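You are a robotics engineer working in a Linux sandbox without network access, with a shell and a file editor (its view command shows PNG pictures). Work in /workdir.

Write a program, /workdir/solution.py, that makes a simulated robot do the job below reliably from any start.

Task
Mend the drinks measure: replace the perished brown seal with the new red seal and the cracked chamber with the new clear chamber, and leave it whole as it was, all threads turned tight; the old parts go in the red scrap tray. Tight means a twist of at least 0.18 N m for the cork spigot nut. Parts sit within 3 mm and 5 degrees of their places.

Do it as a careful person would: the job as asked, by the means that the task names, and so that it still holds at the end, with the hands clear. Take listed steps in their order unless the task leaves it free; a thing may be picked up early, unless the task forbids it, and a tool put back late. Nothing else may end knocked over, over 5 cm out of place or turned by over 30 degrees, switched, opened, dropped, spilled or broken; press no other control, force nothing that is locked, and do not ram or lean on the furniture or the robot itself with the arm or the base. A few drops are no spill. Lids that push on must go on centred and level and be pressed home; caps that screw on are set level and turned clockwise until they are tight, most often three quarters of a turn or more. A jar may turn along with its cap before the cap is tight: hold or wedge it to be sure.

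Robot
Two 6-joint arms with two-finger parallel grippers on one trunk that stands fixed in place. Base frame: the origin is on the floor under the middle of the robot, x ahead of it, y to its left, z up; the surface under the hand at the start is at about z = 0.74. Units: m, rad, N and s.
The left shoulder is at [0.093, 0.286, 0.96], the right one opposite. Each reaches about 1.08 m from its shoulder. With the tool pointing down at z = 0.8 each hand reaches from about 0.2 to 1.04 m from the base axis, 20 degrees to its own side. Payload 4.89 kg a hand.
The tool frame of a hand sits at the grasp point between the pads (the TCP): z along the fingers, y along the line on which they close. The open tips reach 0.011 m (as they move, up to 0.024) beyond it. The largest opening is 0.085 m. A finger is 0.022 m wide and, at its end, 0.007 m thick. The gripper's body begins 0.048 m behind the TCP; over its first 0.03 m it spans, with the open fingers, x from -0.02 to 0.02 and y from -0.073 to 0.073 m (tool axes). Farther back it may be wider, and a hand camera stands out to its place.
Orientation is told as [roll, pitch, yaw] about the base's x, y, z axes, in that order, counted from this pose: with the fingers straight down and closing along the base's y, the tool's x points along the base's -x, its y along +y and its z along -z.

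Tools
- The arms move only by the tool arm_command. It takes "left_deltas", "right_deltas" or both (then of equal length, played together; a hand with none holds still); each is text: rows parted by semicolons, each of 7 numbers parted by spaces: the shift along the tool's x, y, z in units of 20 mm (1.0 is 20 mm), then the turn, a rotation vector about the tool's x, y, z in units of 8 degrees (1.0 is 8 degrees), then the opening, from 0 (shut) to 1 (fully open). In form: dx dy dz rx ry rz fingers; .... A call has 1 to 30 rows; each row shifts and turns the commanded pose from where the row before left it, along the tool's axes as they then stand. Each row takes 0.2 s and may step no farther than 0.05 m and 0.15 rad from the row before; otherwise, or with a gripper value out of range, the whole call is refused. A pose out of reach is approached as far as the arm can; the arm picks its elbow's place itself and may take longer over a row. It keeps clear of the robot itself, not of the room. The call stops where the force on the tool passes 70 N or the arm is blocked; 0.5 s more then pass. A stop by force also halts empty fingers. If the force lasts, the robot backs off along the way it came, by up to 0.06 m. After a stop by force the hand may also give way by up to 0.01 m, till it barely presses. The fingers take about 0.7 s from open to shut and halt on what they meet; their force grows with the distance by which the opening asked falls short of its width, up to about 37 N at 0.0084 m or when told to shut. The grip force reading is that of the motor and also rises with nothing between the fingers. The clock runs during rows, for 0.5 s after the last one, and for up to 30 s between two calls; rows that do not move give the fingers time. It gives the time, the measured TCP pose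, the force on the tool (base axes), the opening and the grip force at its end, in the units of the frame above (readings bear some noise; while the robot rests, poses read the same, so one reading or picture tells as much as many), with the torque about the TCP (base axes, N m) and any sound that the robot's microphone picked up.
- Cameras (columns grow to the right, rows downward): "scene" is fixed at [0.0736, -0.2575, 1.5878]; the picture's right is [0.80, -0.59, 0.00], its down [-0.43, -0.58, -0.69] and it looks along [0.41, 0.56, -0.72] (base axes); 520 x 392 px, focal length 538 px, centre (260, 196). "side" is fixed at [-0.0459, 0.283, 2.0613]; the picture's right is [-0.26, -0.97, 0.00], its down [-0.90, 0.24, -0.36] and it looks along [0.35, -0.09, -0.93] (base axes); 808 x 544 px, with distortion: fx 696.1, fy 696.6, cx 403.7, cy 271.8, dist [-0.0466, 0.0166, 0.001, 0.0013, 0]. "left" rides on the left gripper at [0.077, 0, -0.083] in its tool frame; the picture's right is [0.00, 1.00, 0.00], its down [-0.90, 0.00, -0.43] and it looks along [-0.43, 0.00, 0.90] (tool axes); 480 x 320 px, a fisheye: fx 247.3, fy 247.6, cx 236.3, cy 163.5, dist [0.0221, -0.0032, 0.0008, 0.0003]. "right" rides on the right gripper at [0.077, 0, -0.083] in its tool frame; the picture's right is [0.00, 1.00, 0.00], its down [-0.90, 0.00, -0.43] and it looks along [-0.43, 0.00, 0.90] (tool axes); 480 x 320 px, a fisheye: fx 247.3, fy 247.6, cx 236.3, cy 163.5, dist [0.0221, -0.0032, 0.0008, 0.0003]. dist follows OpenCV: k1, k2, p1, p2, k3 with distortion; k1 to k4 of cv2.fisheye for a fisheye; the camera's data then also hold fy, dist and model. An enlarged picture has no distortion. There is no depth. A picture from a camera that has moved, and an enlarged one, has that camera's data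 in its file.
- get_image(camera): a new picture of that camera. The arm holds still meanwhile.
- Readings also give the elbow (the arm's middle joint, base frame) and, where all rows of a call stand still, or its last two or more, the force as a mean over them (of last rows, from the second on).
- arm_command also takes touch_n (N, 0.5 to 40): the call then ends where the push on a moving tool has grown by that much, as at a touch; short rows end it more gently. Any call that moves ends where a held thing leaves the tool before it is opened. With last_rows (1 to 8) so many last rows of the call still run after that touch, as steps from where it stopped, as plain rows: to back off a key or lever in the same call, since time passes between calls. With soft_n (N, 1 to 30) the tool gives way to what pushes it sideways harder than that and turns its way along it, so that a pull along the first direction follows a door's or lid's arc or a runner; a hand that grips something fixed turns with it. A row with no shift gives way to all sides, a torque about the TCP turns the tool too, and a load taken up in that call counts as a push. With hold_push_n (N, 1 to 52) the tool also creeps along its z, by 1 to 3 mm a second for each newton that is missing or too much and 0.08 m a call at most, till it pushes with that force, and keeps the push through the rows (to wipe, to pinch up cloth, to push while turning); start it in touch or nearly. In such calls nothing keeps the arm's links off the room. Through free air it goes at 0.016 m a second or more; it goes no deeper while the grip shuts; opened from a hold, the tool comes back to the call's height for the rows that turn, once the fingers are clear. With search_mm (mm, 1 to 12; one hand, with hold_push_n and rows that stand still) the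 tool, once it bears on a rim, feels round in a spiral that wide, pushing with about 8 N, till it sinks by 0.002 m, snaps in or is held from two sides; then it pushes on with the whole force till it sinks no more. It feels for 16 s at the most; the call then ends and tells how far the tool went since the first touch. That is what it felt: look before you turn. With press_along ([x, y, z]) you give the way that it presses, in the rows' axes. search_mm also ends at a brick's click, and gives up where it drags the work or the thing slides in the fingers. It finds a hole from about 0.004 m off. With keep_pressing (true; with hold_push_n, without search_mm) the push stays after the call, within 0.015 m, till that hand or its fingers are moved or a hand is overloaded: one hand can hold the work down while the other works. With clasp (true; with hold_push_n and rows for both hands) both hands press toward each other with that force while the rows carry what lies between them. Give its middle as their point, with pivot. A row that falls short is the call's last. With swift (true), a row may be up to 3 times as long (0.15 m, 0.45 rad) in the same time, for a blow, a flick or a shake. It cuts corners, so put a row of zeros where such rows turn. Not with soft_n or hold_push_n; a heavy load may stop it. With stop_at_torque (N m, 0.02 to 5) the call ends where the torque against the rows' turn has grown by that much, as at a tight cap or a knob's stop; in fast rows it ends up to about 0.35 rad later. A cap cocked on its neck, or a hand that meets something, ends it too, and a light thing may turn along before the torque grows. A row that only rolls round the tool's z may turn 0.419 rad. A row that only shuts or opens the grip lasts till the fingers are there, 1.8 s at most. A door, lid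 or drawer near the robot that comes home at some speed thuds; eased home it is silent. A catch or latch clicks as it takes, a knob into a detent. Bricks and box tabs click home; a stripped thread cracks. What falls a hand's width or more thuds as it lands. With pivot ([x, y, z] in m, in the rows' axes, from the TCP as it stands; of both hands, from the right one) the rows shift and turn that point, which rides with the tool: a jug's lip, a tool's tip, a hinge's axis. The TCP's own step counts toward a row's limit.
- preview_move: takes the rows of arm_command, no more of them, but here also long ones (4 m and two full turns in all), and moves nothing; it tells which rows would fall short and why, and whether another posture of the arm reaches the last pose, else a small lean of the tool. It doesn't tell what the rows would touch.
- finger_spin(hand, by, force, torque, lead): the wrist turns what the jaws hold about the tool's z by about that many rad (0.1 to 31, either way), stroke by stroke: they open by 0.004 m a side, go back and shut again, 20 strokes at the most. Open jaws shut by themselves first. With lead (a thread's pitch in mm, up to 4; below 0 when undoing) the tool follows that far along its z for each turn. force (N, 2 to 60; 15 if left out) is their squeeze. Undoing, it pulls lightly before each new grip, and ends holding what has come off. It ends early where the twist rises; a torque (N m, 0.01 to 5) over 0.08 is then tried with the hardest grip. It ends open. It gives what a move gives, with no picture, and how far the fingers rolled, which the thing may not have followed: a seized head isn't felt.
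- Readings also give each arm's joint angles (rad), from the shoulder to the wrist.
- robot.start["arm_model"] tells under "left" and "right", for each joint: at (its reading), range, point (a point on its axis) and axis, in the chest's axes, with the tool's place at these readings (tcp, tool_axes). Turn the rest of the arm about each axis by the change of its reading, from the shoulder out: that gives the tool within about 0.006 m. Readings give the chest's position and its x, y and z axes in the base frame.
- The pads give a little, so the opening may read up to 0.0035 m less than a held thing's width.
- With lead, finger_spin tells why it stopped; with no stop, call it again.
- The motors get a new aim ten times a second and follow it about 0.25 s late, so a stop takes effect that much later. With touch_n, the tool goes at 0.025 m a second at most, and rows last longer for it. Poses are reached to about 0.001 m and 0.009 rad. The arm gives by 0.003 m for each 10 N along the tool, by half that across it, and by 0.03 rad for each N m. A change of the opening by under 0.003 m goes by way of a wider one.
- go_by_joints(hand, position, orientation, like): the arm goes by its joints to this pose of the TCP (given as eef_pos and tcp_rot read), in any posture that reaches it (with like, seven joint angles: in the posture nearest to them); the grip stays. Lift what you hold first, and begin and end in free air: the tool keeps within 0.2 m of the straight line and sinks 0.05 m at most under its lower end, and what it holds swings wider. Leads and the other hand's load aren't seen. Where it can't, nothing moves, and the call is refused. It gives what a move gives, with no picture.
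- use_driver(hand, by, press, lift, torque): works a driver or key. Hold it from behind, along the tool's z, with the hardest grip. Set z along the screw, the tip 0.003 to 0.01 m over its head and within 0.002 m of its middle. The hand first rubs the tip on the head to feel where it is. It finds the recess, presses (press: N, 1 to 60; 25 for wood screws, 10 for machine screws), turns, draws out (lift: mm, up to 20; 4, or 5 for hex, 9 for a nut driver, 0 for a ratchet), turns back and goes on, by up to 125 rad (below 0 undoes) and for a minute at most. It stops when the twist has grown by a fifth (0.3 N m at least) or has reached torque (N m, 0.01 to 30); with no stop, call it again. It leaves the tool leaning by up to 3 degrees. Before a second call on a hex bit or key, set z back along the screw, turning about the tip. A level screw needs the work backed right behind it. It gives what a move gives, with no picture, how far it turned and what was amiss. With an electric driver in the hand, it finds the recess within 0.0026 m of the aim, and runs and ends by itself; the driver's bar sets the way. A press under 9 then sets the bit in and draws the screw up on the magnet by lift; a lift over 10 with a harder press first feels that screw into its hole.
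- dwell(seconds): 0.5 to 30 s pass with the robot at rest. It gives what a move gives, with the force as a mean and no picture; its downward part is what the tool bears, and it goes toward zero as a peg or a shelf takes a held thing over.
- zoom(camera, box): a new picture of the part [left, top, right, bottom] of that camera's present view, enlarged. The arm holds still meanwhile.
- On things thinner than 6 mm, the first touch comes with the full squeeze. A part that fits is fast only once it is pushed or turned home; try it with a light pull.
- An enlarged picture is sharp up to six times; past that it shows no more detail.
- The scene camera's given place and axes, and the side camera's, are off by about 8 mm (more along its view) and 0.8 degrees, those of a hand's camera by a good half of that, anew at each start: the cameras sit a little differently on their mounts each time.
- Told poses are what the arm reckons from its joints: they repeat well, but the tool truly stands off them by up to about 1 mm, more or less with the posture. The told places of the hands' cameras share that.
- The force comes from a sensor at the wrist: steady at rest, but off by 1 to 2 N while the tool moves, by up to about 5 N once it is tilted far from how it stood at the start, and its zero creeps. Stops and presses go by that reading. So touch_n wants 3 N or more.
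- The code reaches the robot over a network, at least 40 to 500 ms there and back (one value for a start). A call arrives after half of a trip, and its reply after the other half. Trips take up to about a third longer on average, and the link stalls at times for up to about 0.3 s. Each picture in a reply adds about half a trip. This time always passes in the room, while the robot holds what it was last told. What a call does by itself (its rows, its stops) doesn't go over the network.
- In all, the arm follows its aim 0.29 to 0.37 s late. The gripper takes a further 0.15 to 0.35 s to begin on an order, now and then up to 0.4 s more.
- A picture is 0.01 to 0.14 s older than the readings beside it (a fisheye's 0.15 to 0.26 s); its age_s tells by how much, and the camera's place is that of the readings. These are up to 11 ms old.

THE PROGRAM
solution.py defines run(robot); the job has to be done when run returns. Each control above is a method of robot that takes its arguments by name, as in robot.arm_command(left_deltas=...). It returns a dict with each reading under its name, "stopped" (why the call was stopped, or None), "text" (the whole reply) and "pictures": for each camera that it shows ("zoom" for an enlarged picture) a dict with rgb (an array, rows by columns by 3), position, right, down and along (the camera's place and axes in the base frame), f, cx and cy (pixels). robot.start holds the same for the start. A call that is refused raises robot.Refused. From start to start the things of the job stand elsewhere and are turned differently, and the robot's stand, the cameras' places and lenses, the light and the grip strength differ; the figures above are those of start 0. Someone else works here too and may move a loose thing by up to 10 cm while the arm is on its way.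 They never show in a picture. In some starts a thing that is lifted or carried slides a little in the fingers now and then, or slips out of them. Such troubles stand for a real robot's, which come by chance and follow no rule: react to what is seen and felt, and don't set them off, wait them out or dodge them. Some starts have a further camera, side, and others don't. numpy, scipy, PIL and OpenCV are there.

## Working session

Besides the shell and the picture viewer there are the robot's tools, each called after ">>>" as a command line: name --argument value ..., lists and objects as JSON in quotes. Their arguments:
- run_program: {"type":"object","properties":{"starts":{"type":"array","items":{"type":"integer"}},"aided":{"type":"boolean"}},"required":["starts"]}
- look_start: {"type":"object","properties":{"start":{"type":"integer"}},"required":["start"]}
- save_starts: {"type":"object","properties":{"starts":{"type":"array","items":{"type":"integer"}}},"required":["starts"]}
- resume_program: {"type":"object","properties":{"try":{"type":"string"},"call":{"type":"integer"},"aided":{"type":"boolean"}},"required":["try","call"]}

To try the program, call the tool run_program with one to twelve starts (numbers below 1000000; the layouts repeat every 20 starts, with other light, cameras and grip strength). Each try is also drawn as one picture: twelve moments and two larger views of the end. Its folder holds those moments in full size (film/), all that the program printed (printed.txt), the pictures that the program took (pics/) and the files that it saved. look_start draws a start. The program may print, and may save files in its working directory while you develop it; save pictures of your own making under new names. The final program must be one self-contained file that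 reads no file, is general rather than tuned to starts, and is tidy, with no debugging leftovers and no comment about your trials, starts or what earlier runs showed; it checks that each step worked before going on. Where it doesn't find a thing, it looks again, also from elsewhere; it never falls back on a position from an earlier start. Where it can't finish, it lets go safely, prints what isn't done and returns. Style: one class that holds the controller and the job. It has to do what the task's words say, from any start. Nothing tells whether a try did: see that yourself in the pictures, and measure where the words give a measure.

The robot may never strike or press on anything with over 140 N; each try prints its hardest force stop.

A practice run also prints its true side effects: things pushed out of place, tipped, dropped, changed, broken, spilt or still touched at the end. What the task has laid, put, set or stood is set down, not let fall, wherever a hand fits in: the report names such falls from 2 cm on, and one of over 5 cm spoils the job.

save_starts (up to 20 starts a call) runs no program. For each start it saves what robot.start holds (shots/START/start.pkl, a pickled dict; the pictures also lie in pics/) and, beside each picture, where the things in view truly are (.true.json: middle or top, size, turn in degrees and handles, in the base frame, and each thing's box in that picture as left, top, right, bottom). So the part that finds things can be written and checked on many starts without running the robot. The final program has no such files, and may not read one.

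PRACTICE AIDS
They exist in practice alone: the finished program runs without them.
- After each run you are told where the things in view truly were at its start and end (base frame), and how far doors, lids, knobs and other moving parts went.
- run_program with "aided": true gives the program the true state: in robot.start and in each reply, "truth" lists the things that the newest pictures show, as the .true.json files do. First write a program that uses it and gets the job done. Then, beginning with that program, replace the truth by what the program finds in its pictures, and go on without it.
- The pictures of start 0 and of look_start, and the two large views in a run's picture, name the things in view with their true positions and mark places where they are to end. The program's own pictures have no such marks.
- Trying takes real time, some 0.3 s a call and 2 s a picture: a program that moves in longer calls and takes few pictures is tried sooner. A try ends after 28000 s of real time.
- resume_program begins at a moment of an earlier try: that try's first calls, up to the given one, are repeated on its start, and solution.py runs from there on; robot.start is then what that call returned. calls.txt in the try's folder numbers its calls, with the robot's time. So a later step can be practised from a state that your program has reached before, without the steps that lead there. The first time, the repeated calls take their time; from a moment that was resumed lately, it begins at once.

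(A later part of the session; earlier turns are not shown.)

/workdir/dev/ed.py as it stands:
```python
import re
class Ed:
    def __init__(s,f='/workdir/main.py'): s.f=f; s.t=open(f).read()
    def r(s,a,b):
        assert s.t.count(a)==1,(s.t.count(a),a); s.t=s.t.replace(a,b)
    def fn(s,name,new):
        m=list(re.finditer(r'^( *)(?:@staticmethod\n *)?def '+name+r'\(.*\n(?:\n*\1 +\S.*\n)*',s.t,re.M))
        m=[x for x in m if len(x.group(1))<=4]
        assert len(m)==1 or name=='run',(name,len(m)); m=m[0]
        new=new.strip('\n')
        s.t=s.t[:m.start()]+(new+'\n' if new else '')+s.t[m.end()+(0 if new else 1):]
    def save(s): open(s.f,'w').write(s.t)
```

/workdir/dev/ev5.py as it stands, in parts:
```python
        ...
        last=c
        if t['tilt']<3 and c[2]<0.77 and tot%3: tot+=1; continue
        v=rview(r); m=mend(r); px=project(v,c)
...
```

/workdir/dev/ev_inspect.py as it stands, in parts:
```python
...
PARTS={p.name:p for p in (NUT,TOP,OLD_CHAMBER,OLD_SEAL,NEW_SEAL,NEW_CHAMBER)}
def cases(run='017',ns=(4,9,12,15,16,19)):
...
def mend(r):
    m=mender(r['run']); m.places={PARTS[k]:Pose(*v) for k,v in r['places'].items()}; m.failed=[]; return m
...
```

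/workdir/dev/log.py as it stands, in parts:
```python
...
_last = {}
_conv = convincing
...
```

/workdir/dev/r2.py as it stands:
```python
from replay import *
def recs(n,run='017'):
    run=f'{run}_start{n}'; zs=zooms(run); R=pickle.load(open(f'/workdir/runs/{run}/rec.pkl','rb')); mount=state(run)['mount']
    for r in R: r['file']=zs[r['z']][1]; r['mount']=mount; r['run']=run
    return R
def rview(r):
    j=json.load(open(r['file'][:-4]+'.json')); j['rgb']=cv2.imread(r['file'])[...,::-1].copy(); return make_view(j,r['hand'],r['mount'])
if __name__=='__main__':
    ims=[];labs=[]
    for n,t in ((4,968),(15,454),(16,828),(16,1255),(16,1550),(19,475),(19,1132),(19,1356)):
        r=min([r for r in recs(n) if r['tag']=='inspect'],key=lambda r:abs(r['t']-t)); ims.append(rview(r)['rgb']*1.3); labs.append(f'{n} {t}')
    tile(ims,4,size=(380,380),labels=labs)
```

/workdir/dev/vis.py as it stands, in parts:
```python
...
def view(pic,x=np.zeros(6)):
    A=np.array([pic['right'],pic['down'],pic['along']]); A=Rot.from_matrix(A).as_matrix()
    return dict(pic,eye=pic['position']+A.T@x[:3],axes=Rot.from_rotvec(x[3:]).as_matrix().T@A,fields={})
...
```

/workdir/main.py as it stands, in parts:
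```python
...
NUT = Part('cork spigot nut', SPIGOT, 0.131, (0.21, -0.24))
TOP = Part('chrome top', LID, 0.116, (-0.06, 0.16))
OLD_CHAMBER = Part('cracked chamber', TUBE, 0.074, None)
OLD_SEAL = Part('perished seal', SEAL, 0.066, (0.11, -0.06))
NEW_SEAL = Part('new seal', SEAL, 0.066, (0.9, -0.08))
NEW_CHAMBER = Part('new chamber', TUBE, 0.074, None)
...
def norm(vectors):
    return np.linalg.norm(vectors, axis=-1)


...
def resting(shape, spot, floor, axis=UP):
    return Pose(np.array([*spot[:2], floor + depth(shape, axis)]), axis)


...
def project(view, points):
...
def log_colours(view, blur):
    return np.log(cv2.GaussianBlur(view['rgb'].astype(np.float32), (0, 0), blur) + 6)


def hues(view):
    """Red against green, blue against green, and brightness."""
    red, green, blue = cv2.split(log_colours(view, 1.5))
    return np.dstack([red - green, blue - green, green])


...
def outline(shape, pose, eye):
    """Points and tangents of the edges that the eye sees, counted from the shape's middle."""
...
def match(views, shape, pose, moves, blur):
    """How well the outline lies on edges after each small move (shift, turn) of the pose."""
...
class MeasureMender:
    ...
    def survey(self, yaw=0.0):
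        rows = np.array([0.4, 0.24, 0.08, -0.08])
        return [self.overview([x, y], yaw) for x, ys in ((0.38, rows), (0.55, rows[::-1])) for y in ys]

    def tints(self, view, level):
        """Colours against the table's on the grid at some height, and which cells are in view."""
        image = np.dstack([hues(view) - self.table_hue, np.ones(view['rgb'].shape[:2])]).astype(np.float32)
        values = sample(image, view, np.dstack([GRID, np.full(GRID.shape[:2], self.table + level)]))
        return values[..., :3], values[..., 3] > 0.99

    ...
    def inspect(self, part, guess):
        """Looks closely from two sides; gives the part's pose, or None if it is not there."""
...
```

View /workdir/dev/t.jpg

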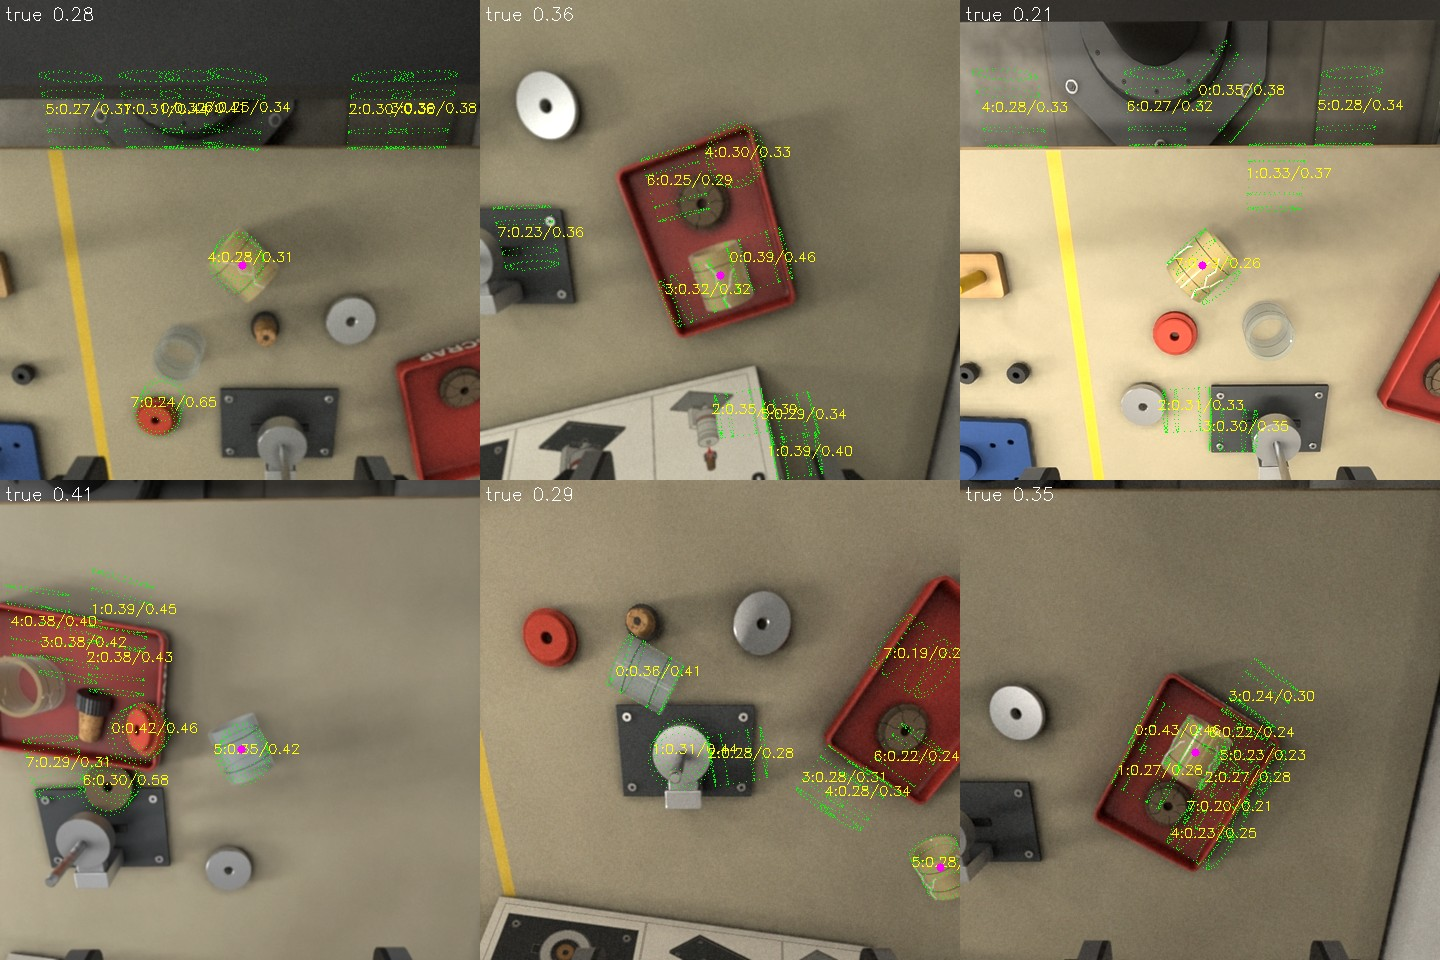

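```bash
cd /workdir/dev; cat > ev7.py <<'EOF'
from ev_inspect import *
import collections
rows=collections.defaultdict(list)
for n,a,b,pose in cases():
    part=PARTS[b['part']]
    if not part.shape.clear: continue
    m=mend(b); v=rview(b)
    corners = project(v, pose.middle + outline(part.shape, pose, v['eye'])[0]).astype(np.int32)
    inside = cv2.fillConvexPoly(np.zeros(v['rgb'].shape[:2], np.uint8), cv2.convexHull(corners), 1) > 0
    h=(hues(v)[inside] - m.table_hue)
    k=np.argsort(h[:,1]); lo=h[k[:len(k)//3]].mean(0); hi=h[k[-len(k)//3:]].mean(0)
    if len(rows[n,part.name])<5 or abs(pose.axis[2])<0.5:
        rows[n,part.name].append(1)
        print(n,part.name[:7],'lying' if abs(pose.axis[2])<0.5 else 'up   ',round(pose.middle[2]-m.table,3),np.median(h,0).round(2),lo.round(2),hi.round(2))
EOF
python3 ev7.py | sort -k2,2 -k3,4 | awk 'NR%4!=0' | head -48
```

```text
19 cracked lying 0.021 [ 0.04 -0.15  0.05] [ 0.06 -0.19  0.01] [ 0.02 -0.07  0.01]
15 cracked lying 0.023 [ 0.04 -0.17  0.17] [ 0.05 -0.19  0.2 ] [ 0.02 -0.08  0.01]
12 cracked lying 0.024 [ 0.04 -0.16  0.19] [ 0.06 -0.19  0.14] [ 0.02 -0.07  0.14]
12 cracked lying 0.027 [ 0.06 -0.14  0.07] [ 0.07 -0.19  0.06] [ 0.09 -0.04 -0.02]
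15 cracked lying 0.027 [ 0.06 -0.14  0.14] [ 0.06 -0.19  0.16] [ 0.07 -0.04  0.01]
19 cracked lying 0.028 [ 0.06 -0.14  0.07] [ 0.07 -0.2   0.03] [ 0.07 -0.02  0.03]
16 cracked up    0.024 [ 0.01 -0.03 -0.05] [ 0.03 -0.11  0.04] [-0.    0.01 -0.15]
4 cracked up    0.024 [ 0.   -0.02 -0.29] [ 0.02 -0.11 -0.14] [-0.01  0.03 -0.33]
12 cracked up    0.028 [ 0.07 -0.   -0.12] [ 0.07 -0.09 -0.07] [ 0.45  0.09 -0.66]
4 cracked up    0.028 [ 0.08  0.01 -0.28] [ 0.07 -0.09 -0.17] [ 0.37  0.1  -0.56]
9 cracked up    0.028 [ 0.08 -0.   -0.13] [ 0.08 -0.09 -0.06] [ 0.38  0.09 -0.51]
16 cracked up    0.029 [ 0.07 -0.   -0.04] [ 0.07 -0.1   0.09] [ 0.55  0.07 -0.7 ]
19 cracked up    0.029 [ 0.07  0.   -0.09] [ 0.08 -0.09 -0.05] [ 0.47  0.08 -0.67]
4 cracked up    0.029 [ 0.09  0.03 -0.34] [ 0.08 -0.09 -0.22] [ 0.4   0.1  -0.61]
12 new cha lying 0.022 [-0.1   0.14  0.03] [-0.07  0.11 -0.07] [-0.1   0.15  0.05]
12 new cha lying 0.022 [-0.1   0.14 -0.02] [-0.07  0.1  -0.11] [-0.1   0.15 -0.  ]
12 new cha lying 0.025 [-0.1   0.14 -0.18] [-0.06  0.09 -0.26] [-0.1   0.15 -0.13]
15 new cha lying 0.022 [-0.1   0.14  0.08] [-0.06  0.09 -0.01] [-0.1   0.14  0.1 ]
16 new cha lying 0.022 [-0.09  0.13  0.17] [-0.06  0.09  0.07] [-0.1   0.15  0.17]
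16 new cha lying 0.023 [-0.09  0.13  0.05] [-0.06  0.09 -0.07] [-0.11  0.15  0.07]
16 new cha lying 0.023 [-0.09  0.14  0.22] [-0.06  0.09  0.11] [-0.1   0.15  0.23]
9 new cha lying 0.022 [-0.1   0.14  0.02] [-0.06  0.1  -0.07] [-0.11  0.15  0.06]
9 new cha lying 0.023 [-0.09  0.14 -0.02] [-0.06  0.1  -0.11] [-0.11  0.15  0.01]
12 new cha up    0.024 [-0.05  0.08  0.05] [-0.01  0.02 -0.02] [-0.06  0.1   0.1 ]
12 new cha up    0.024 [-0.05  0.09  0.01] [-0.01  0.01 -0.12] [-0.07  0.11  0.05]
12 new cha up    0.025 [-0.05  0.08 -0.01] [-0.01  0.01 -0.07] [-0.06  0.1   0.04]
15 new cha up    0.023 [-0.05  0.08  0.  ] [-0.01  0.02 -0.02] [-0.06  0.1   0.02]
15 new cha up    0.024 [-0.04  0.08 -0.09] [-0.01  0.01 -0.11] [-0.06  0.11 -0.14]
15 new cha up    0.024 [-0.05  0.08 -0.02] [-0.01  0.01 -0.05] [-0.06  0.1   0.  ]
16 new cha up    0.023 [-0.04  0.07  0.11] [-0.   0.   0.1] [-0.06  0.1   0.17]
16 new cha up    0.024 [-0.04  0.08  0.11] [-0.    0.01  0.09] [-0.06  0.1   0.16]
16 new cha up    0.024 [-0.05  0.08  0.06] [-0.01  0.02 -0.02] [-0.06  0.11  0.11]
19 new cha up    0.024 [-0.05  0.08  0.06] [-0.01  0.01  0.  ] [-0.06  0.1   0.11]
4 new cha up    0.024 [-0.06  0.08 -0.07] [-0.01  0.01 -0.07] [-0.07  0.1  -0.08]
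4 new cha up    0.024 [-0.06  0.09 -0.14] [-0.01  0.01 -0.14] [-0.07  0.11 -0.17]
4 new cha up    0.025 [-0.06  0.08 -0.04] [-0.01  0.01 -0.03] [-0.07  0.1  -0.05]
9 new cha up    0.023 [-0.05  0.09 -0.17] [ 0.    0.01 -0.23] [-0.06  0.11 -0.13]
9 new cha up    0.024 [-0.05  0.08 -0.05] [-0.01  0.02 -0.06] [-0.06  0.1  -0.02]
9 new cha up    0.024 [-0.05  0.09 -0.1 ] [-0.01  0.02 -0.19] [-0.06  0.11 -0.07]
```

```bash
cd /workdir; python3 - <<'EOF'
import sys; sys.path.insert(0,'/workdir/dev')
from ed import Ed
e=Ed()
e.r("TUBE, 0.074, None)\nOLD_SEAL","TUBE, 0.074, (0.05, -0.15))\nOLD_SEAL")
e.r("TUBE, 0.074, None)\nSCRAP","TUBE, 0.074, (-0.09, 0.13))\nSCRAP")
e.r("""        if part.tint is None:
            return True
""","""        if part.shape.clear and abs(pose.axis[2]) > 0.7:
            return True
""")
e.r("""        misses = norm((hues(view)[inside] - self.table_hue)[:, :2] - part.tint)
        return np.sum(misses < 0.06 + 0.25 * norm(part.tint)) > 0.12 * inside.sum()
""","""        tints = hues(view)[inside] - self.table_hue
        alike = norm(tints[:, :2] - part.tint) < 0.06 + 0.25 * norm(part.tint)
        if part.shape.clear:
            return np.sum(alike & (tints[:, 2] > -0.55)) > 0.45 * inside.sum()
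        return alike.sum() > 0.12 * inside.sum()
""")
e.fn('hues','''def hues(view):
    """Red against green, blue against green, and brightness."""
    if 'hues' not in view['fields']:
        red, green, blue = cv2.split(log_colours(view, 1.5))
        view['fields']['hues'] = np.dstack([red - green, blue - green, green])
    return view['fields']['hues']
''')
e.save()
EOF
cd dev; cat > ev8.py <<'EOF'
from ev_inspect import *
WORD = {NUT: 'spigot', TOP: 'chrome', OLD_CHAMBER: 'cracked', OLD_SEAL: 'perished', NEW_SEAL: 'new red', NEW_CHAMBER: 'new clear'}
M.convincing=lambda shape,s: s>0.26
k=0
for n,a,b,pose in cases(ns=[int(a) for a in sys.argv[1:]]):
    k+=1
    if k%2: continue
    m=mend(b); vs=[rview(a),rview(b)]; m.places[PARTS[b['part']]]=pose
    for part in (NUT,TOP,OLD_CHAMBER,OLD_SEAL,NEW_CHAMBER)[k//2%2::2]:
        t=next((t for t in b['truth'] if WORD[part] in t['name']),None)
        if part.name==b['part']: continue
        it=iter(vs); m.view_from_over=lambda *a: next(it)
        g=b['point']+np.r_[np.random.uniform(-0.02,0.02,2),0]
        got=m.inspect(part,resting(part.shape,g,m.table))
        if got and not (t and norm(got.middle-t['centre'])<0.004):
            print(n,round(b['t']),'for',part.name,'at',b['part'],round(float(match(vs,part.shape,got,np.zeros((1,6)),0.0003)[0]),2),(got.middle-pose.middle).round(3),got.axis.round(1),flush=True)
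EOF
(timeout 280 python3 ev8.py 4 9 12 > /tmp/a1.txt & timeout 280 python3 ev8.py 15 16 19 > /tmp/a2.txt; wait); cat /tmp/a1.txt /tmp/a2.txt;  sed -i "s/if t\['tilt'\]<3 and c\[2\]<0.77 and tot%3: tot+=1; continue/if not part.shape.clear or t['tilt']<3: continue/" ev5.py; (timeout 270 python3 ev5.py 4 9 12 > /tmp/a1.txt & timeout 270 python3 ev5.py 15 16 19 > /tmp/a2.txt; wait); cat /tmp/a1.txt /tmp/a2.txt
```

```text
9 556 for cracked chamber at chrome top 0.38 [-0.006  0.002  0.027] [-0.3  0.   1. ]
9 556 for new chamber at chrome top 0.38 [-0.006  0.002  0.027] [-0.3  0.   1. ]
9 1230 for chrome top at new chamber 0.43 [-0.033  0.014 -0.068] [-1.  -0.  -0.1]
15 1065 for perished seal at cracked chamber 0.27 [ 0.015  0.017 -0.006] [-0.8 -0.5 -0.3]
12 1086 cracked chamber [0.474 0.361 0.766] 90 rank 1 8
1 15 168.40426182746887 (480, 480, 3)
15 1056 cracked chamber [0.342 0.09  0.762] 90 rank 4 8
16 1828 new chamber [0.431 0.298 0.762] 90 rank 1 8
16 1984 new chamber [0.67  0.236 0.762] 90 rank 2 8
19 1027 cracked chamber [0.622 0.414 0.762] 90 rank 1 8
19 1070 cracked chamber [0.438 0.382 0.766] 90 rank 2 8
5 14 161.88934326171875 (480, 480, 3)
```

```bash
cd /workdir; python3 - <<'EOF'
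import sys; sys.path.insert(0,'/workdir/dev')
from ed import Ed
e=Ed()
e.r("(0.38 if shape.clear else 0.45)","(0.36 if shape.clear else 0.45)")
e.r("axes)[:2]\n","axes)[:4]\n")
e.r("self.survey(yaw), axes)[:3]","self.survey(yaw), axes)[:4]")
e.save()
e=Ed('/workdir/dev/log.py')
e.r("""_conv = convincing
def convincing(shape, score): _last['score'] = round(float(score), 2); return _conv(shape, score)
""","""_ref = refine
def refine(*a, **k):
    r = _ref(*a, **k); _last.setdefault('all', []).append(r); return r
def _sc(pose=None):
    fits = [f for f in _last.pop('all', []) if pose is None or norm(f[1].middle - pose) < 0.002]
    return round(float(max([f[0] for f in fits], default=0)), 2)
""")
e.r("r and (r.middle, r.axis), _last['score'])","r and (r.middle, r.axis), 'score', _sc(r and r.middle))")
e.r(".round(1), _last['score']))\n_wrapm('fit_head'",".round(1), 'score', _sc()))\n_wrapm('fit_head'")
e.r("r and r[1], _last['score'])","r and r[1], 'score', _sc())")
e.r("1), _last['score'], s.reading['left_finger_gap'])","1), s.reading['left_finger_gap'], 'score', _sc())")
e.r("s.hold.middle, _last['score'])","s.hold.middle)")
e.r("for p in r[:4]]))","for p in r[:4]], _sc()))")
e.save()
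EOF
cat main.py dev/log.py > solution.py
```

```text
(no output)
```

>>> run_program --starts '[21,28,29,30,31,32,33,34,35,36]'

```text
start 21: the program ran to its end; ended at 675 s after 355 calls; force stops 0; side effects: none; picture: runs/021_start21/film.png
truly, at the start (base frame, m): new red seal middle [0.351, 0.174, 0.747], turned 116.0 degrees; new clear chamber middle [0.506, 0.022, 0.764], turned -51.0 degrees; chrome chamber top middle [0.452, 0.21, 0.863], turned -90.0 degrees; cork spigot nut middle [0.452, 0.21, 0.891], turned -90.0 degrees; perished brown seal middle [0.452, 0.21, 0.813], turned -90.0 degrees; cracked chamber middle [0.452, 0.21, 0.838], turned -90.0 degrees; red scrap tray top [0.464, 0.418, 0.744], turned -77.0 degrees; red scrap tray middle [0.464, 0.418, 0.752], turned -77.0 degrees; black thumb nut middle [0.402, -0.05, 0.747], turned -90.0 degrees; yellow cup peg middle [0.302, -0.063, 0.774], turned -90.0 degrees; yellow cup peg middle [0.302, -0.095, 0.774], turned -90.0 degrees; black thumb nut middle [0.402, -0.102, 0.747], turned -90.0 degrees; blue trolley deck middle [0.507, -0.13, 0.752], turned -93.0 degrees; yellow cup peg middle [0.302, -0.127, 0.774], turned -90.0 degrees
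truly, at the end (base frame, m): new red seal middle [0.452, 0.21, 0.813], turned 116.0 degrees; new clear chamber middle [0.452, 0.21, 0.838], turned -51.0 degrees; chrome chamber top middle [0.452, 0.21, 0.863], turned -82.0 degrees; cork spigot nut middle [0.452, 0.21, 0.891], turned 111.0 degrees; perished brown seal middle [0.435, 0.405, 0.751], turned -104.0 degrees; cracked chamber middle [0.49, 0.425, 0.768], turned -90.0 degrees; red scrap tray top [0.464, 0.418, 0.744], turned -77.0 degrees; red scrap tray middle [0.464, 0.418, 0.752], turned -77.0 degrees; trolley leaflet middle [0.716, -0.345, 0.873], turned -90.0 degrees; black axle plate middle [0.422, -0.345, 0.768], turned -90.0 degrees; black thumb nut middle [0.402, -0.206, 0.747], turned -90.0 degrees; black thumb nut middle [0.402, -0.154, 0.747], turned -90.0 degrees; blue trolley deck middle [0.507, -0.13, 0.752], turned -93.0 degrees; measure leaflet middle [0.737, 0.184, 0.873], turned -84.0 degrees
The measure is mended.
sim 675.3 real 1070 cpu 43

start 28: the program ran to its end; ended at 665 s after 376 calls; force stops 0; side effects: none; picture: runs/021_start28/film.png
truly, at the start (base frame, m): new red seal middle [0.611, 0.113, 0.747], turned 69.0 degrees; new clear chamber middle [0.468, 0.164, 0.764], turned -34.0 degrees; chrome chamber top middle [0.552, 0.26, 0.863], turned -90.0 degrees; cork spigot nut middle [0.552, 0.26, 0.891], turned -90.0 degrees; perished brown seal middle [0.552, 0.26, 0.813], turned -90.0 degrees; cracked chamber middle [0.552, 0.26, 0.838], turned -90.0 degrees; red scrap tray top [0.478, 0.431, 0.744], turned -96.0 degrees; yellow cup peg middle [0.402, -0.013, 0.774], turned -90.0 degrees; red scrap tray middle [0.478, 0.431, 0.752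], turned -96.0 degrees; yellow cup peg middle [0.402, -0.045, 0.774], turned -90.0 degrees; yellow cup peg middle [0.402, -0.077, 0.774], turned -90.0 degrees; black thumb nut middle [0.502, 0.0, 0.747], turned -90.0 degrees; black thumb nut middle [0.502, -0.052, 0.747], turned -90.0 degrees; small wooden peg block middle [0.402, -0.045, 0.747], turned -90.0 degrees; black thumb nut middle [0.502, -0.104, 0.747], turned -90.0 degrees
truly, at the end (base frame, m): new red seal middle [0.552, 0.26, 0.813], turned 73.0 degrees; new clear chamber middle [0.552, 0.26, 0.838], turned -34.0 degrees; chrome chamber top middle [0.552, 0.26, 0.863], turned -90.0 degrees; cork spigot nut middle [0.552, 0.26, 0.891], turned 97.0 degrees; perished brown seal middle [0.449, 0.443, 0.751], turned -133.0 degrees; cracked chamber middle [0.506, 0.43, 0.768], turned -84.0 degrees; red scrap tray top [0.478, 0.431, 0.744], turned -96.0 degrees; red scrap tray middle [0.478, 0.431, 0.752], turned -96.0 degrees; black axle plate middle [0.522, -0.295, 0.768], turned -90.0 degrees; measure leaflet middle [0.818, 0.385, 0.873], turned -92.0 degrees; cork cup pad middle [0.402, -0.17, 0.748], turned -90.0 degrees; black thumb nut middle [0.502, -0.156, 0.747], turned -90.0 degrees
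new seal: something was in the way
The measure is mended.
sim 665.2 real 1063 cpu 55

start 29: the program ran to its end; ended at 614 s after 378 calls; force stops 0; side effects: none; picture: runs/021_start29/film.png
truly, at the start (base frame, m): new red seal middle [0.47, -0.033, 0.747], turned 170.0 degrees; new clear chamber middle [0.559, 0.034, 0.764], turned 147.0 degrees; chrome chamber top middle [0.502, 0.16, 0.863], turned -90.0 degrees; cork spigot nut middle [0.502, 0.16, 0.891], turned -90.0 degrees; perished brown seal middle [0.502, 0.16, 0.813], turned -90.0 degrees; cracked chamber middle [0.502, 0.16, 0.838], turned -90.0 degrees; red scrap tray top [0.505, 0.322, 0.744], turned -65.0 degrees; red scrap tray middle [0.505, 0.322, 0.752], turned -65.0 degrees; blue trolley deck middle [0.557, -0.18, 0.752], turned -93.0 degrees; black thumb nut middle [0.452, -0.1, 0.747], turned -90.0 degrees; black thumb nut middle [0.452, -0.152, 0.747], turned -90.0 degrees; yellow cup peg middle [0.352, -0.113, 0.774], turned -90.0 degrees; black thumb nut middle [0.452, -0.204, 0.747], turned -90.0 degrees; yellow cup peg middle [0.352, -0.145, 0.774], turned -90.0 degrees; yellow cup peg middle [0.352, -0.177, 0.774], turned -90.0 degrees; black thumb nut middle [0.452, -0.256, 0.747], turned -90.0 degrees
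truly, at the end (base frame, m): new red seal middle [0.502, 0.16, 0.813], turned 169.0 degrees; new clear chamber middle [0.502, 0.16, 0.838], turned -156.0 degrees; chrome chamber top middle [0.502, 0.16, 0.863], turned -89.0 degrees; cork spigot nut middle [0.502, 0.16, 0.891], turned 79.0 degrees; perished brown seal middle [0.48, 0.307, 0.751], turned -33.0 degrees; cracked chamber middle [0.533, 0.336, 0.768], turned -90.0 degrees; red scrap tray top [0.505, 0.322, 0.744], turned -65.0 degrees; red scrap tray middle [0.505, 0.322, 0.752], turned -65.0 degrees; trolley leaflet middle [0.766, -0.395, 0.873], turned -90.0 degrees; black axle plate middle [0.472, -0.395, 0.768], turned -90.0 degrees; measure leaflet middle [0.783, 0.125, 0.873], turned -102.0 degrees; black thumb nut middle [0.452, -0.256, 0.747], turned -90.0 degrees
new chamber: it is no longer between the fingers
The measure is mended.
sim 613.9 real 1019 cpu 63

start 30: the program ran to its end; ended at 698 s after 353 calls; force stops 0; side effects: none; picture: runs/021_start30/film.png
truly, at the start (base frame, m): new red seal middle [0.512, -0.041, 0.747], turned -95.0 degrees; new clear chamber middle [0.43, -0.019, 0.764], turned -45.0 degrees; chrome chamber top middle [0.502, 0.16, 0.863], turned -90.0 degrees; cork spigot nut middle [0.502, 0.16, 0.891], turned -90.0 degrees; perished brown seal middle [0.502, 0.16, 0.813], turned -90.0 degrees; cracked chamber middle [0.502, 0.16, 0.838], turned -90.0 degrees; red scrap tray top [0.496, 0.36, 0.744], turned -79.0 degrees; yellow cup peg middle [0.352, -0.113, 0.774], turned -90.0 degrees; yellow cup peg middle [0.352, -0.145, 0.774], turned -90.0 degrees; yellow cup peg middle [0.352, -0.177, 0.774], turned -90.0 degrees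; black thumb nut middle [0.452, -0.1, 0.747], turned -90.0 degrees; black thumb nut middle [0.452, -0.152, 0.747], turned -90.0 degrees; red scrap tray middle [0.496, 0.36, 0.752], turned -79.0 degrees; black thumb nut middle [0.452, -0.204, 0.747], turned -90.0 degrees; blue trolley deck middle [0.557, -0.18, 0.752], turned -93.0 degrees; small wooden peg block middle [0.352, -0.145, 0.747], turned -90.0 degrees
truly, at the end (base frame, m): new red seal middle [0.502, 0.16, 0.813], turned -95.0 degrees; new clear chamber middle [0.502, 0.16, 0.838], turned -44.0 degrees; chrome chamber top middle [0.502, 0.16, 0.863], turned -90.0 degrees; cork spigot nut middle [0.502, 0.16, 0.891], turned 91.0 degrees; perished brown seal middle [0.468, 0.348, 0.751], turned -104.0 degrees; cracked chamber middle [0.523, 0.367, 0.768], turned -90.0 degrees; red scrap tray top [0.496, 0.36, 0.744], turned -79.0 degrees; red scrap tray middle [0.496, 0.36, 0.752], turned -79.0 degrees; black axle plate middle [0.472, -0.395, 0.768], turned -90.0 degrees; black thumb nut middle [0.452, -0.256, 0.747], turned -90.0 degrees; cork cup pad middle [0.352, -0.27, 0.748], turned -90.0 degrees; trolley leaflet middle [0.766, -0.395, 0.873], turned -90.0 degrees; black thumb nut middle [0.452, -0.204, 0.747], turned -90.0 degrees; yellow cup peg middle [0.352, -0.177, 0.774], turned -90.0 degrees
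The measure is mended.
sim 697.7 real 1113 cpu 41

start 31: the program ran to its end; ended at 666 s after 351 calls; force stops 0; side effects: none; picture: runs/021_start31/film.png
truly, at the start (base frame, m): new red seal middle [0.624, 0.289, 0.747], turned 151.0 degrees; new clear chamber middle [0.387, 0.176, 0.764], turned -5.0 degrees; chrome chamber top middle [0.552, 0.21, 0.863], turned -90.0 degrees; cork spigot nut middle [0.552, 0.21, 0.891], turned -90.0 degrees; perished brown seal middle [0.552, 0.21, 0.813], turned -90.0 degrees; cracked chamber middle [0.552, 0.21, 0.838], turned -90.0 degrees; red scrap tray top [0.482, 0.413, 0.744], turned -77.0 degrees; yellow cup peg middle [0.402, -0.063, 0.774], turned -90.0 degrees; yellow cup peg middle [0.402, -0.095, 0.774], turned -90.0 degrees; yellow cup peg middle [0.402, -0.127, 0.774], turned -90.0 degrees; black thumb nut middle [0.502, -0.05, 0.747], turned -90.0 degrees; black thumb nut middle [0.502, -0.102, 0.747], turned -90.0 degrees; small wooden peg block middle [0.402, -0.095, 0.747], turned -90.0 degrees; black thumb nut middle [0.502, -0.154, 0.747], turned -90.0 degrees; blue trolley deck middle [0.607, -0.13, 0.752], turned -93.0 degrees
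truly, at the end (base frame, m): new red seal middle [0.552, 0.21, 0.813], turned 152.0 degrees; new clear chamber middle [0.551, 0.21, 0.838], turned -5.0 degrees; chrome chamber top middle [0.552, 0.21, 0.863], turned -90.0 degrees; cork spigot nut middle [0.552, 0.21, 0.891], turned 112.0 degrees; perished brown seal middle [0.456, 0.4, 0.751], turned -104.0 degrees; cracked chamber middle [0.51, 0.42, 0.768], turned -90.0 degrees; red scrap tray top [0.482, 0.413, 0.744], turned -77.0 degrees; red scrap tray middle [0.482, 0.413, 0.752], turned -77.0 degrees; black axle plate middle [0.522, -0.345, 0.768], turned -90.0 degrees; black thumb nut middle [0.502, -0.206, 0.747], turned -90.0 degrees; cork cup pad middle [0.402, -0.22, 0.748], turned -90.0 degrees; yellow cup peg middle [0.402, -0.127, 0.774], turned -90.0 degrees; black thumb nut middle [0.502, -0.154, 0.747], turned -90.0 degrees; yellow cup peg middle [0.402, -0.095, 0.774], turned -90.0 degrees; yellow cup peg middle [0.402, -0.063, 0.774], turned -90.0 degrees; black thumb nut middle [0.502, -0.102, 0.747], turned -90.0 degrees
The measure is mended.
sim 665.6 real 1032 cpu 40

start 32: the program ran to its end; ended at 640 s after 354 calls; force stops 0; side effects: none; picture: runs/021_start32/film.png
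truly, at the start (base frame, m): new red seal middle [0.289, 0.082, 0.747], turned -139.0 degrees; new clear chamber middle [0.381, 0.059, 0.764], turned 147.0 degrees; chrome chamber top middle [0.452, 0.16, 0.863], turned -90.0 degrees; cork spigot nut middle [0.452, 0.16, 0.891], turned -90.0 degrees; perished brown seal middle [0.452, 0.16, 0.813], turned -90.0 degrees; cracked chamber middle [0.452, 0.16, 0.838], turned -90.0 degrees; red scrap tray top [0.442, 0.353, 0.744], turned -74.0 degrees; red scrap tray middle [0.442, 0.353, 0.752], turned -74.0 degrees; measure leaflet middle [0.67, 0.221, 0.873], turned -86.0 degrees; yellow cup peg middle [0.302, -0.113, 0.774], turned -90.0 degrees; yellow cup peg middle [0.302, -0.145, 0.774], turned -90.0 degrees
truly, at the end (base frame, m): new red seal middle [0.452, 0.16, 0.813], turned -139.0 degrees; new clear chamber middle [0.452, 0.16, 0.838], turned 147.0 degrees; chrome chamber top middle [0.452, 0.16, 0.863], turned -89.0 degrees; cork spigot nut middle [0.452, 0.16, 0.891], turned 82.0 degrees; perished brown seal middle [0.418, 0.333, 0.751], turned -32.0 degrees; cracked chamber middle [0.47, 0.363, 0.768], turned -90.0 degrees; red scrap tray top [0.442, 0.353, 0.744], turned -74.0 degrees; red scrap tray middle [0.442, 0.353, 0.752], turned -74.0 degrees; measure leaflet middle [0.67, 0.221, 0.873], turned -86.0 degrees; yellow cup peg middle [0.302, -0.177, 0.774], turned -90.0 degrees; black thumb nut middle [0.402, -0.256, 0.747], turned -90.0 degrees; yellow cup peg middle [0.302, -0.145, 0.774], turned -90.0 degrees; cork cup pad middle [0.302, -0.27, 0.748], turned -90.0 degrees; black thumb nut middle [0.402, -0.204, 0.747], turned -90.0 degrees; black axle plate middle [0.422, -0.395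, 0.768], turned -90.0 degrees; yellow cup peg middle [0.302, -0.113, 0.774], turned -90.0 degrees
The measure is mended.
sim 639.6 real 1007 cpu 41

start 33: the program ran to its end; ended at 703 s after 382 calls; force stops 0; side effects: none; picture: runs/021_start33/film.png
truly, at the start (base frame, m): new red seal middle [0.387, 0.188, 0.747], turned 25.0 degrees; new clear chamber middle [0.403, -0.017, 0.764], turned -3.0 degrees; chrome chamber top middle [0.452, 0.16, 0.863], turned -90.0 degrees; cork spigot nut middle [0.452, 0.16, 0.891], turned -90.0 degrees; perished brown seal middle [0.452, 0.16, 0.813], turned -90.0 degrees; cracked chamber middle [0.452, 0.16, 0.838], turned -90.0 degrees; red scrap tray top [0.357, 0.339, 0.744], turned -78.0 degrees; red scrap tray middle [0.357, 0.339, 0.752], turned -78.0 degrees; black thumb nut middle [0.402, -0.1, 0.747], turned -90.0 degrees; yellow cup peg middle [0.302, -0.113, 0.774], turned -90.0 degrees; black thumb nut middle [0.402, -0.152, 0.747], turned -90.0 degrees; yellow cup peg middle [0.302, -0.145, 0.774], turned -90.0 degrees; blue trolley deck middle [0.507, -0.18, 0.752], turned -93.0 degrees; yellow cup peg middle [0.302, -0.177, 0.774], turned -90.0 degrees; black thumb nut middle [0.402, -0.204, 0.747], turned -90.0 degrees; small wooden peg block middle [0.302, -0.145, 0.747], turned -90.0 degrees
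truly, at the end (base frame, m): new red seal middle [0.452, 0.16, 0.813], turned 25.0 degrees; new clear chamber middle [0.452, 0.16, 0.838], turned -3.0 degrees; chrome chamber top middle [0.452, 0.16, 0.863], turned -83.0 degrees; cork spigot nut middle [0.452, 0.16, 0.891], turned 75.0 degrees; perished brown seal middle [0.327, 0.325, 0.751], turned -47.0 degrees; cracked chamber middle [0.382, 0.347, 0.768], turned -90.0 degrees; red scrap tray top [0.357, 0.339, 0.744], turned -78.0 degrees; red scrap tray middle [0.357, 0.339, 0.752], turned -78.0 degrees; black axle plate middle [0.422, -0.395, 0.768], turned -90.0 degrees; trolley leaflet middle [0.716, -0.395, 0.873], turned -90.0 degrees; black thumb nut middle [0.402, -0.256, 0.747], turned -90.0 degrees; black thumb nut middle [0.402, -0.204, 0.747], turned -90.0 degrees; blue trolley deck middle [0.507, -0.18, 0.752], turned -93.0 degrees; cork cup pad middle [0.302, -0.27, 0.748], turned -90.0 degrees; yellow cup peg middle [0.302, -0.177, 0.774], turned -90.0 degrees
chrome top: it is no longer between the fingers
The measure is mended.
sim 702.5 real 1125 cpu 58

start 34: the program ran to its end; ended at 653 s after 358 calls; force stops 0; side effects: none; picture: runs/021_start34/film.png
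truly, at the start (base frame, m): new red seal middle [0.362, 0.044, 0.747], turned 109.0 degrees; new clear chamber middle [0.535, 0.038, 0.764], turned -24.0 degrees; chrome chamber top middle [0.452, 0.16, 0.863], turned -90.0 degrees; cork spigot nut middle [0.452, 0.16, 0.891], turned -90.0 degrees; perished brown seal middle [0.452, 0.16, 0.813], turned -90.0 degrees; cracked chamber middle [0.452, 0.16, 0.838], turned -90.0 degrees; red scrap tray top [0.51, 0.319, 0.744], turned -77.0 degrees; black thumb nut middle [0.402, -0.1, 0.747], turned -90.0 degrees; yellow cup peg middle [0.302, -0.113, 0.774], turned -90.0 degrees; measure leaflet middle [0.723, 0.073, 0.873], turned -90.0 degrees; black thumb nut middle [0.402, -0.152, 0.747], turned -90.0 degrees; yellow cup peg middle [0.302, -0.145, 0.774], turned -90.0 degrees; blue trolley deck middle [0.507, -0.18, 0.752], turned -93.0 degrees; yellow cup peg middle [0.302, -0.177, 0.774], turned -90.0 degrees; black thumb nut middle [0.402, -0.204, 0.747], turned -90.0 degrees; small wooden peg block middle [0.302, -0.145, 0.747], turned -90.0 degrees
truly, at the end (base frame, m): new red seal middle [0.452, 0.16, 0.813], turned 109.0 degrees; new clear chamber middle [0.452, 0.16, 0.838], turned -24.0 degrees; chrome chamber top middle [0.452, 0.16, 0.863], turned -90.0 degrees; cork spigot nut middle [0.452, 0.16, 0.891], turned 82.0 degrees; perished brown seal middle [0.483, 0.308, 0.751], turned -104.0 degrees; cracked chamber middle [0.538, 0.327, 0.768], turned -90.0 degrees; red scrap tray top [0.51, 0.319, 0.744], turned -77.0 degrees; red scrap tray middle [0.51, 0.319, 0.752], turned -77.0 degrees; black axle plate middle [0.422, -0.395, 0.768], turned -90.0 degrees; trolley leaflet middle [0.716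, -0.395, 0.873], turned -90.0 degrees; black thumb nut middle [0.402, -0.256, 0.747], turned -90.0 degrees; measure leaflet middle [0.723, 0.073, 0.873], turned -90.0 degrees; black thumb nut middle [0.402, -0.204, 0.747], turned -90.0 degrees; blue trolley deck middle [0.507, -0.18, 0.752], turned -93.0 degrees; cork cup pad middle [0.302, -0.27, 0.748], turned -90.0 degrees; yellow cup peg middle [0.302, -0.177, 0.774], turned -90.0 degrees
The measure is mended.
sim 653.3 real 1015 cpu 45

start 35: the program ran to its end; ended at 695 s after 352 calls; force stops 0; side effects: none; picture: runs/021_start35/film.png
truly, at the start (base frame, m): new red seal middle [0.383, 0.018, 0.747], turned 84.0 degrees; new clear chamber middle [0.578, 0.085, 0.764], turned -10.0 degrees; chrome chamber top middle [0.502, 0.16, 0.863], turned -90.0 degrees; cork spigot nut middle [0.502, 0.16, 0.891], turned -90.0 degrees; perished brown seal middle [0.502, 0.16, 0.813], turned -90.0 degrees; cracked chamber middle [0.502, 0.16, 0.838], turned -90.0 degrees; red scrap tray top [0.432, 0.349, 0.744], turned -107.0 degrees; blue trolley deck middle [0.557, -0.18, 0.752], turned -93.0 degrees; black thumb nut middle [0.452, -0.1, 0.747], turned -90.0 degrees; red scrap tray middle [0.432, 0.349, 0.752], turned -107.0 degrees; black thumb nut middle [0.452, -0.152, 0.747], turned -90.0 degrees; yellow cup peg middle [0.352, -0.113, 0.774], turned -90.0 degrees; yellow cup peg middle [0.352, -0.145, 0.774], turned -90.0 degrees; black thumb nut middle [0.452, -0.204, 0.747], turned -90.0 degrees; yellow cup peg middle [0.352, -0.177, 0.774], turned -90.0 degrees; measure leaflet middle [0.772, 0.286, 0.873], turned -76.0 degrees
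truly, at the end (base frame, m): new red seal middle [0.502, 0.16, 0.813], turned 84.0 degrees; new clear chamber middle [0.501, 0.16, 0.838], turned 1.0 degrees; chrome chamber top middle [0.502, 0.16, 0.863], turned -90.0 degrees; cork spigot nut middle [0.502, 0.16, 0.891], turned 85.0 degrees; perished brown seal middle [0.406, 0.37, 0.751], turned 25.0 degrees; cracked chamber middle [0.458, 0.341, 0.768], turned -90.0 degrees; red scrap tray top [0.432, 0.349, 0.744], turned -107.0 degrees; red scrap tray middle [0.432, 0.349, 0.752], turned -107.0 degrees; trolley leaflet middle [0.766, -0.395, 0.873], turned -90.0 degrees; black axle plate middle [0.472, -0.395, 0.768], turned -90.0 degrees; black thumb nut middle [0.452, -0.256, 0.747], turned -90.0 degrees; blue trolley deck middle [0.557, -0.18, 0.752], turned -93.0 degrees; black thumb nut middle [0.452, -0.204, 0.747], turned -90.0 degrees; cork cup pad middle [0.352, -0.27, 0.748], turned -90.0 degrees; yellow cup peg middle [0.352, -0.177, 0.774], turned -90.0 degrees; black thumb nut middle [0.452, -0.152, 0.747], turned -90.0 degrees
The measure is mended.
sim 694.9 real 1111 cpu 41

start 36: the program ran to its end; ended at 614 s after 374 calls; force stops 0; side effects: none; picture: runs/021_start36/film.png
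truly, at the start (base frame, m): new red seal middle [0.394, -0.001, 0.747], turned 123.0 degrees; new clear chamber middle [0.522, 0.032, 0.764], turned -87.0 degrees; chrome chamber top middle [0.502, 0.16, 0.863], turned -90.0 degrees; cork spigot nut middle [0.502, 0.16, 0.891], turned -90.0 degrees; perished brown seal middle [0.502, 0.16, 0.813], turned -90.0 degrees; cracked chamber middle [0.502, 0.16, 0.838], turned -90.0 degrees; red scrap tray top [0.383, 0.156, 0.744], turned 170.0 degrees; blue trolley deck middle [0.557, -0.18, 0.752], turned -93.0 degrees; black thumb nut middle [0.452, -0.1, 0.747], turned -90.0 degrees; black thumb nut middle [0.452, -0.152, 0.747], turned -90.0 degrees; yellow cup peg middle [0.352, -0.113, 0.774], turned -90.0 degrees; black thumb nut middle [0.452, -0.204, 0.747], turned -90.0 degrees; yellow cup peg middle [0.352, -0.145, 0.774], turned -90.0 degrees; yellow cup peg middle [0.352, -0.177, 0.774], turned -90.0 degrees; measure leaflet middle [0.793, 0.218, 0.873], turned -100.0 degrees; black thumb nut middle [0.452, -0.256, 0.747], turned -90.0 degrees
truly, at the end (base frame, m): new red seal middle [0.502, 0.16, 0.813], turned 123.0 degrees; new clear chamber middle [0.502, 0.16, 0.838], turned -87.0 degrees; chrome chamber top middle [0.502, 0.16, 0.863], turned -90.0 degrees; cork spigot nut middle [0.502, 0.16, 0.891], turned 81.0 degrees; perished brown seal middle [0.368, 0.131, 0.751], turned -47.0 degrees; cracked chamber middle [0.388, 0.186, 0.768], turned -47.0 degrees; red scrap tray top [0.383, 0.156, 0.744], turned 170.0 degrees; red scrap tray middle [0.383, 0.156, 0.752], turned 170.0 degrees; trolley leaflet middle [0.766, -0.395, 0.873], turned -90.0 degrees; black axle plate middle [0.472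, -0.395, 0.768], turned -90.0 degrees; yellow cup peg middle [0.352, -0.113, 0.774], turned -90.0 degrees; yellow cup peg middle [0.352, -0.145, 0.774], turned -90.0 degrees; black thumb nut middle [0.452, -0.256, 0.747], turned -90.0 degrees; black thumb nut middle [0.452, -0.1, 0.747], turned -90.0 degrees; yellow cup peg middle [0.352, -0.177, 0.774], turned -90.0 degrees; small wooden peg block middle [0.352, -0.145, 0.747], turned -90.0 degrees
cork spigot nut: it is no longer between the fingers
The measure is mended.
sim 614.4 real 1007 cpu 53
```

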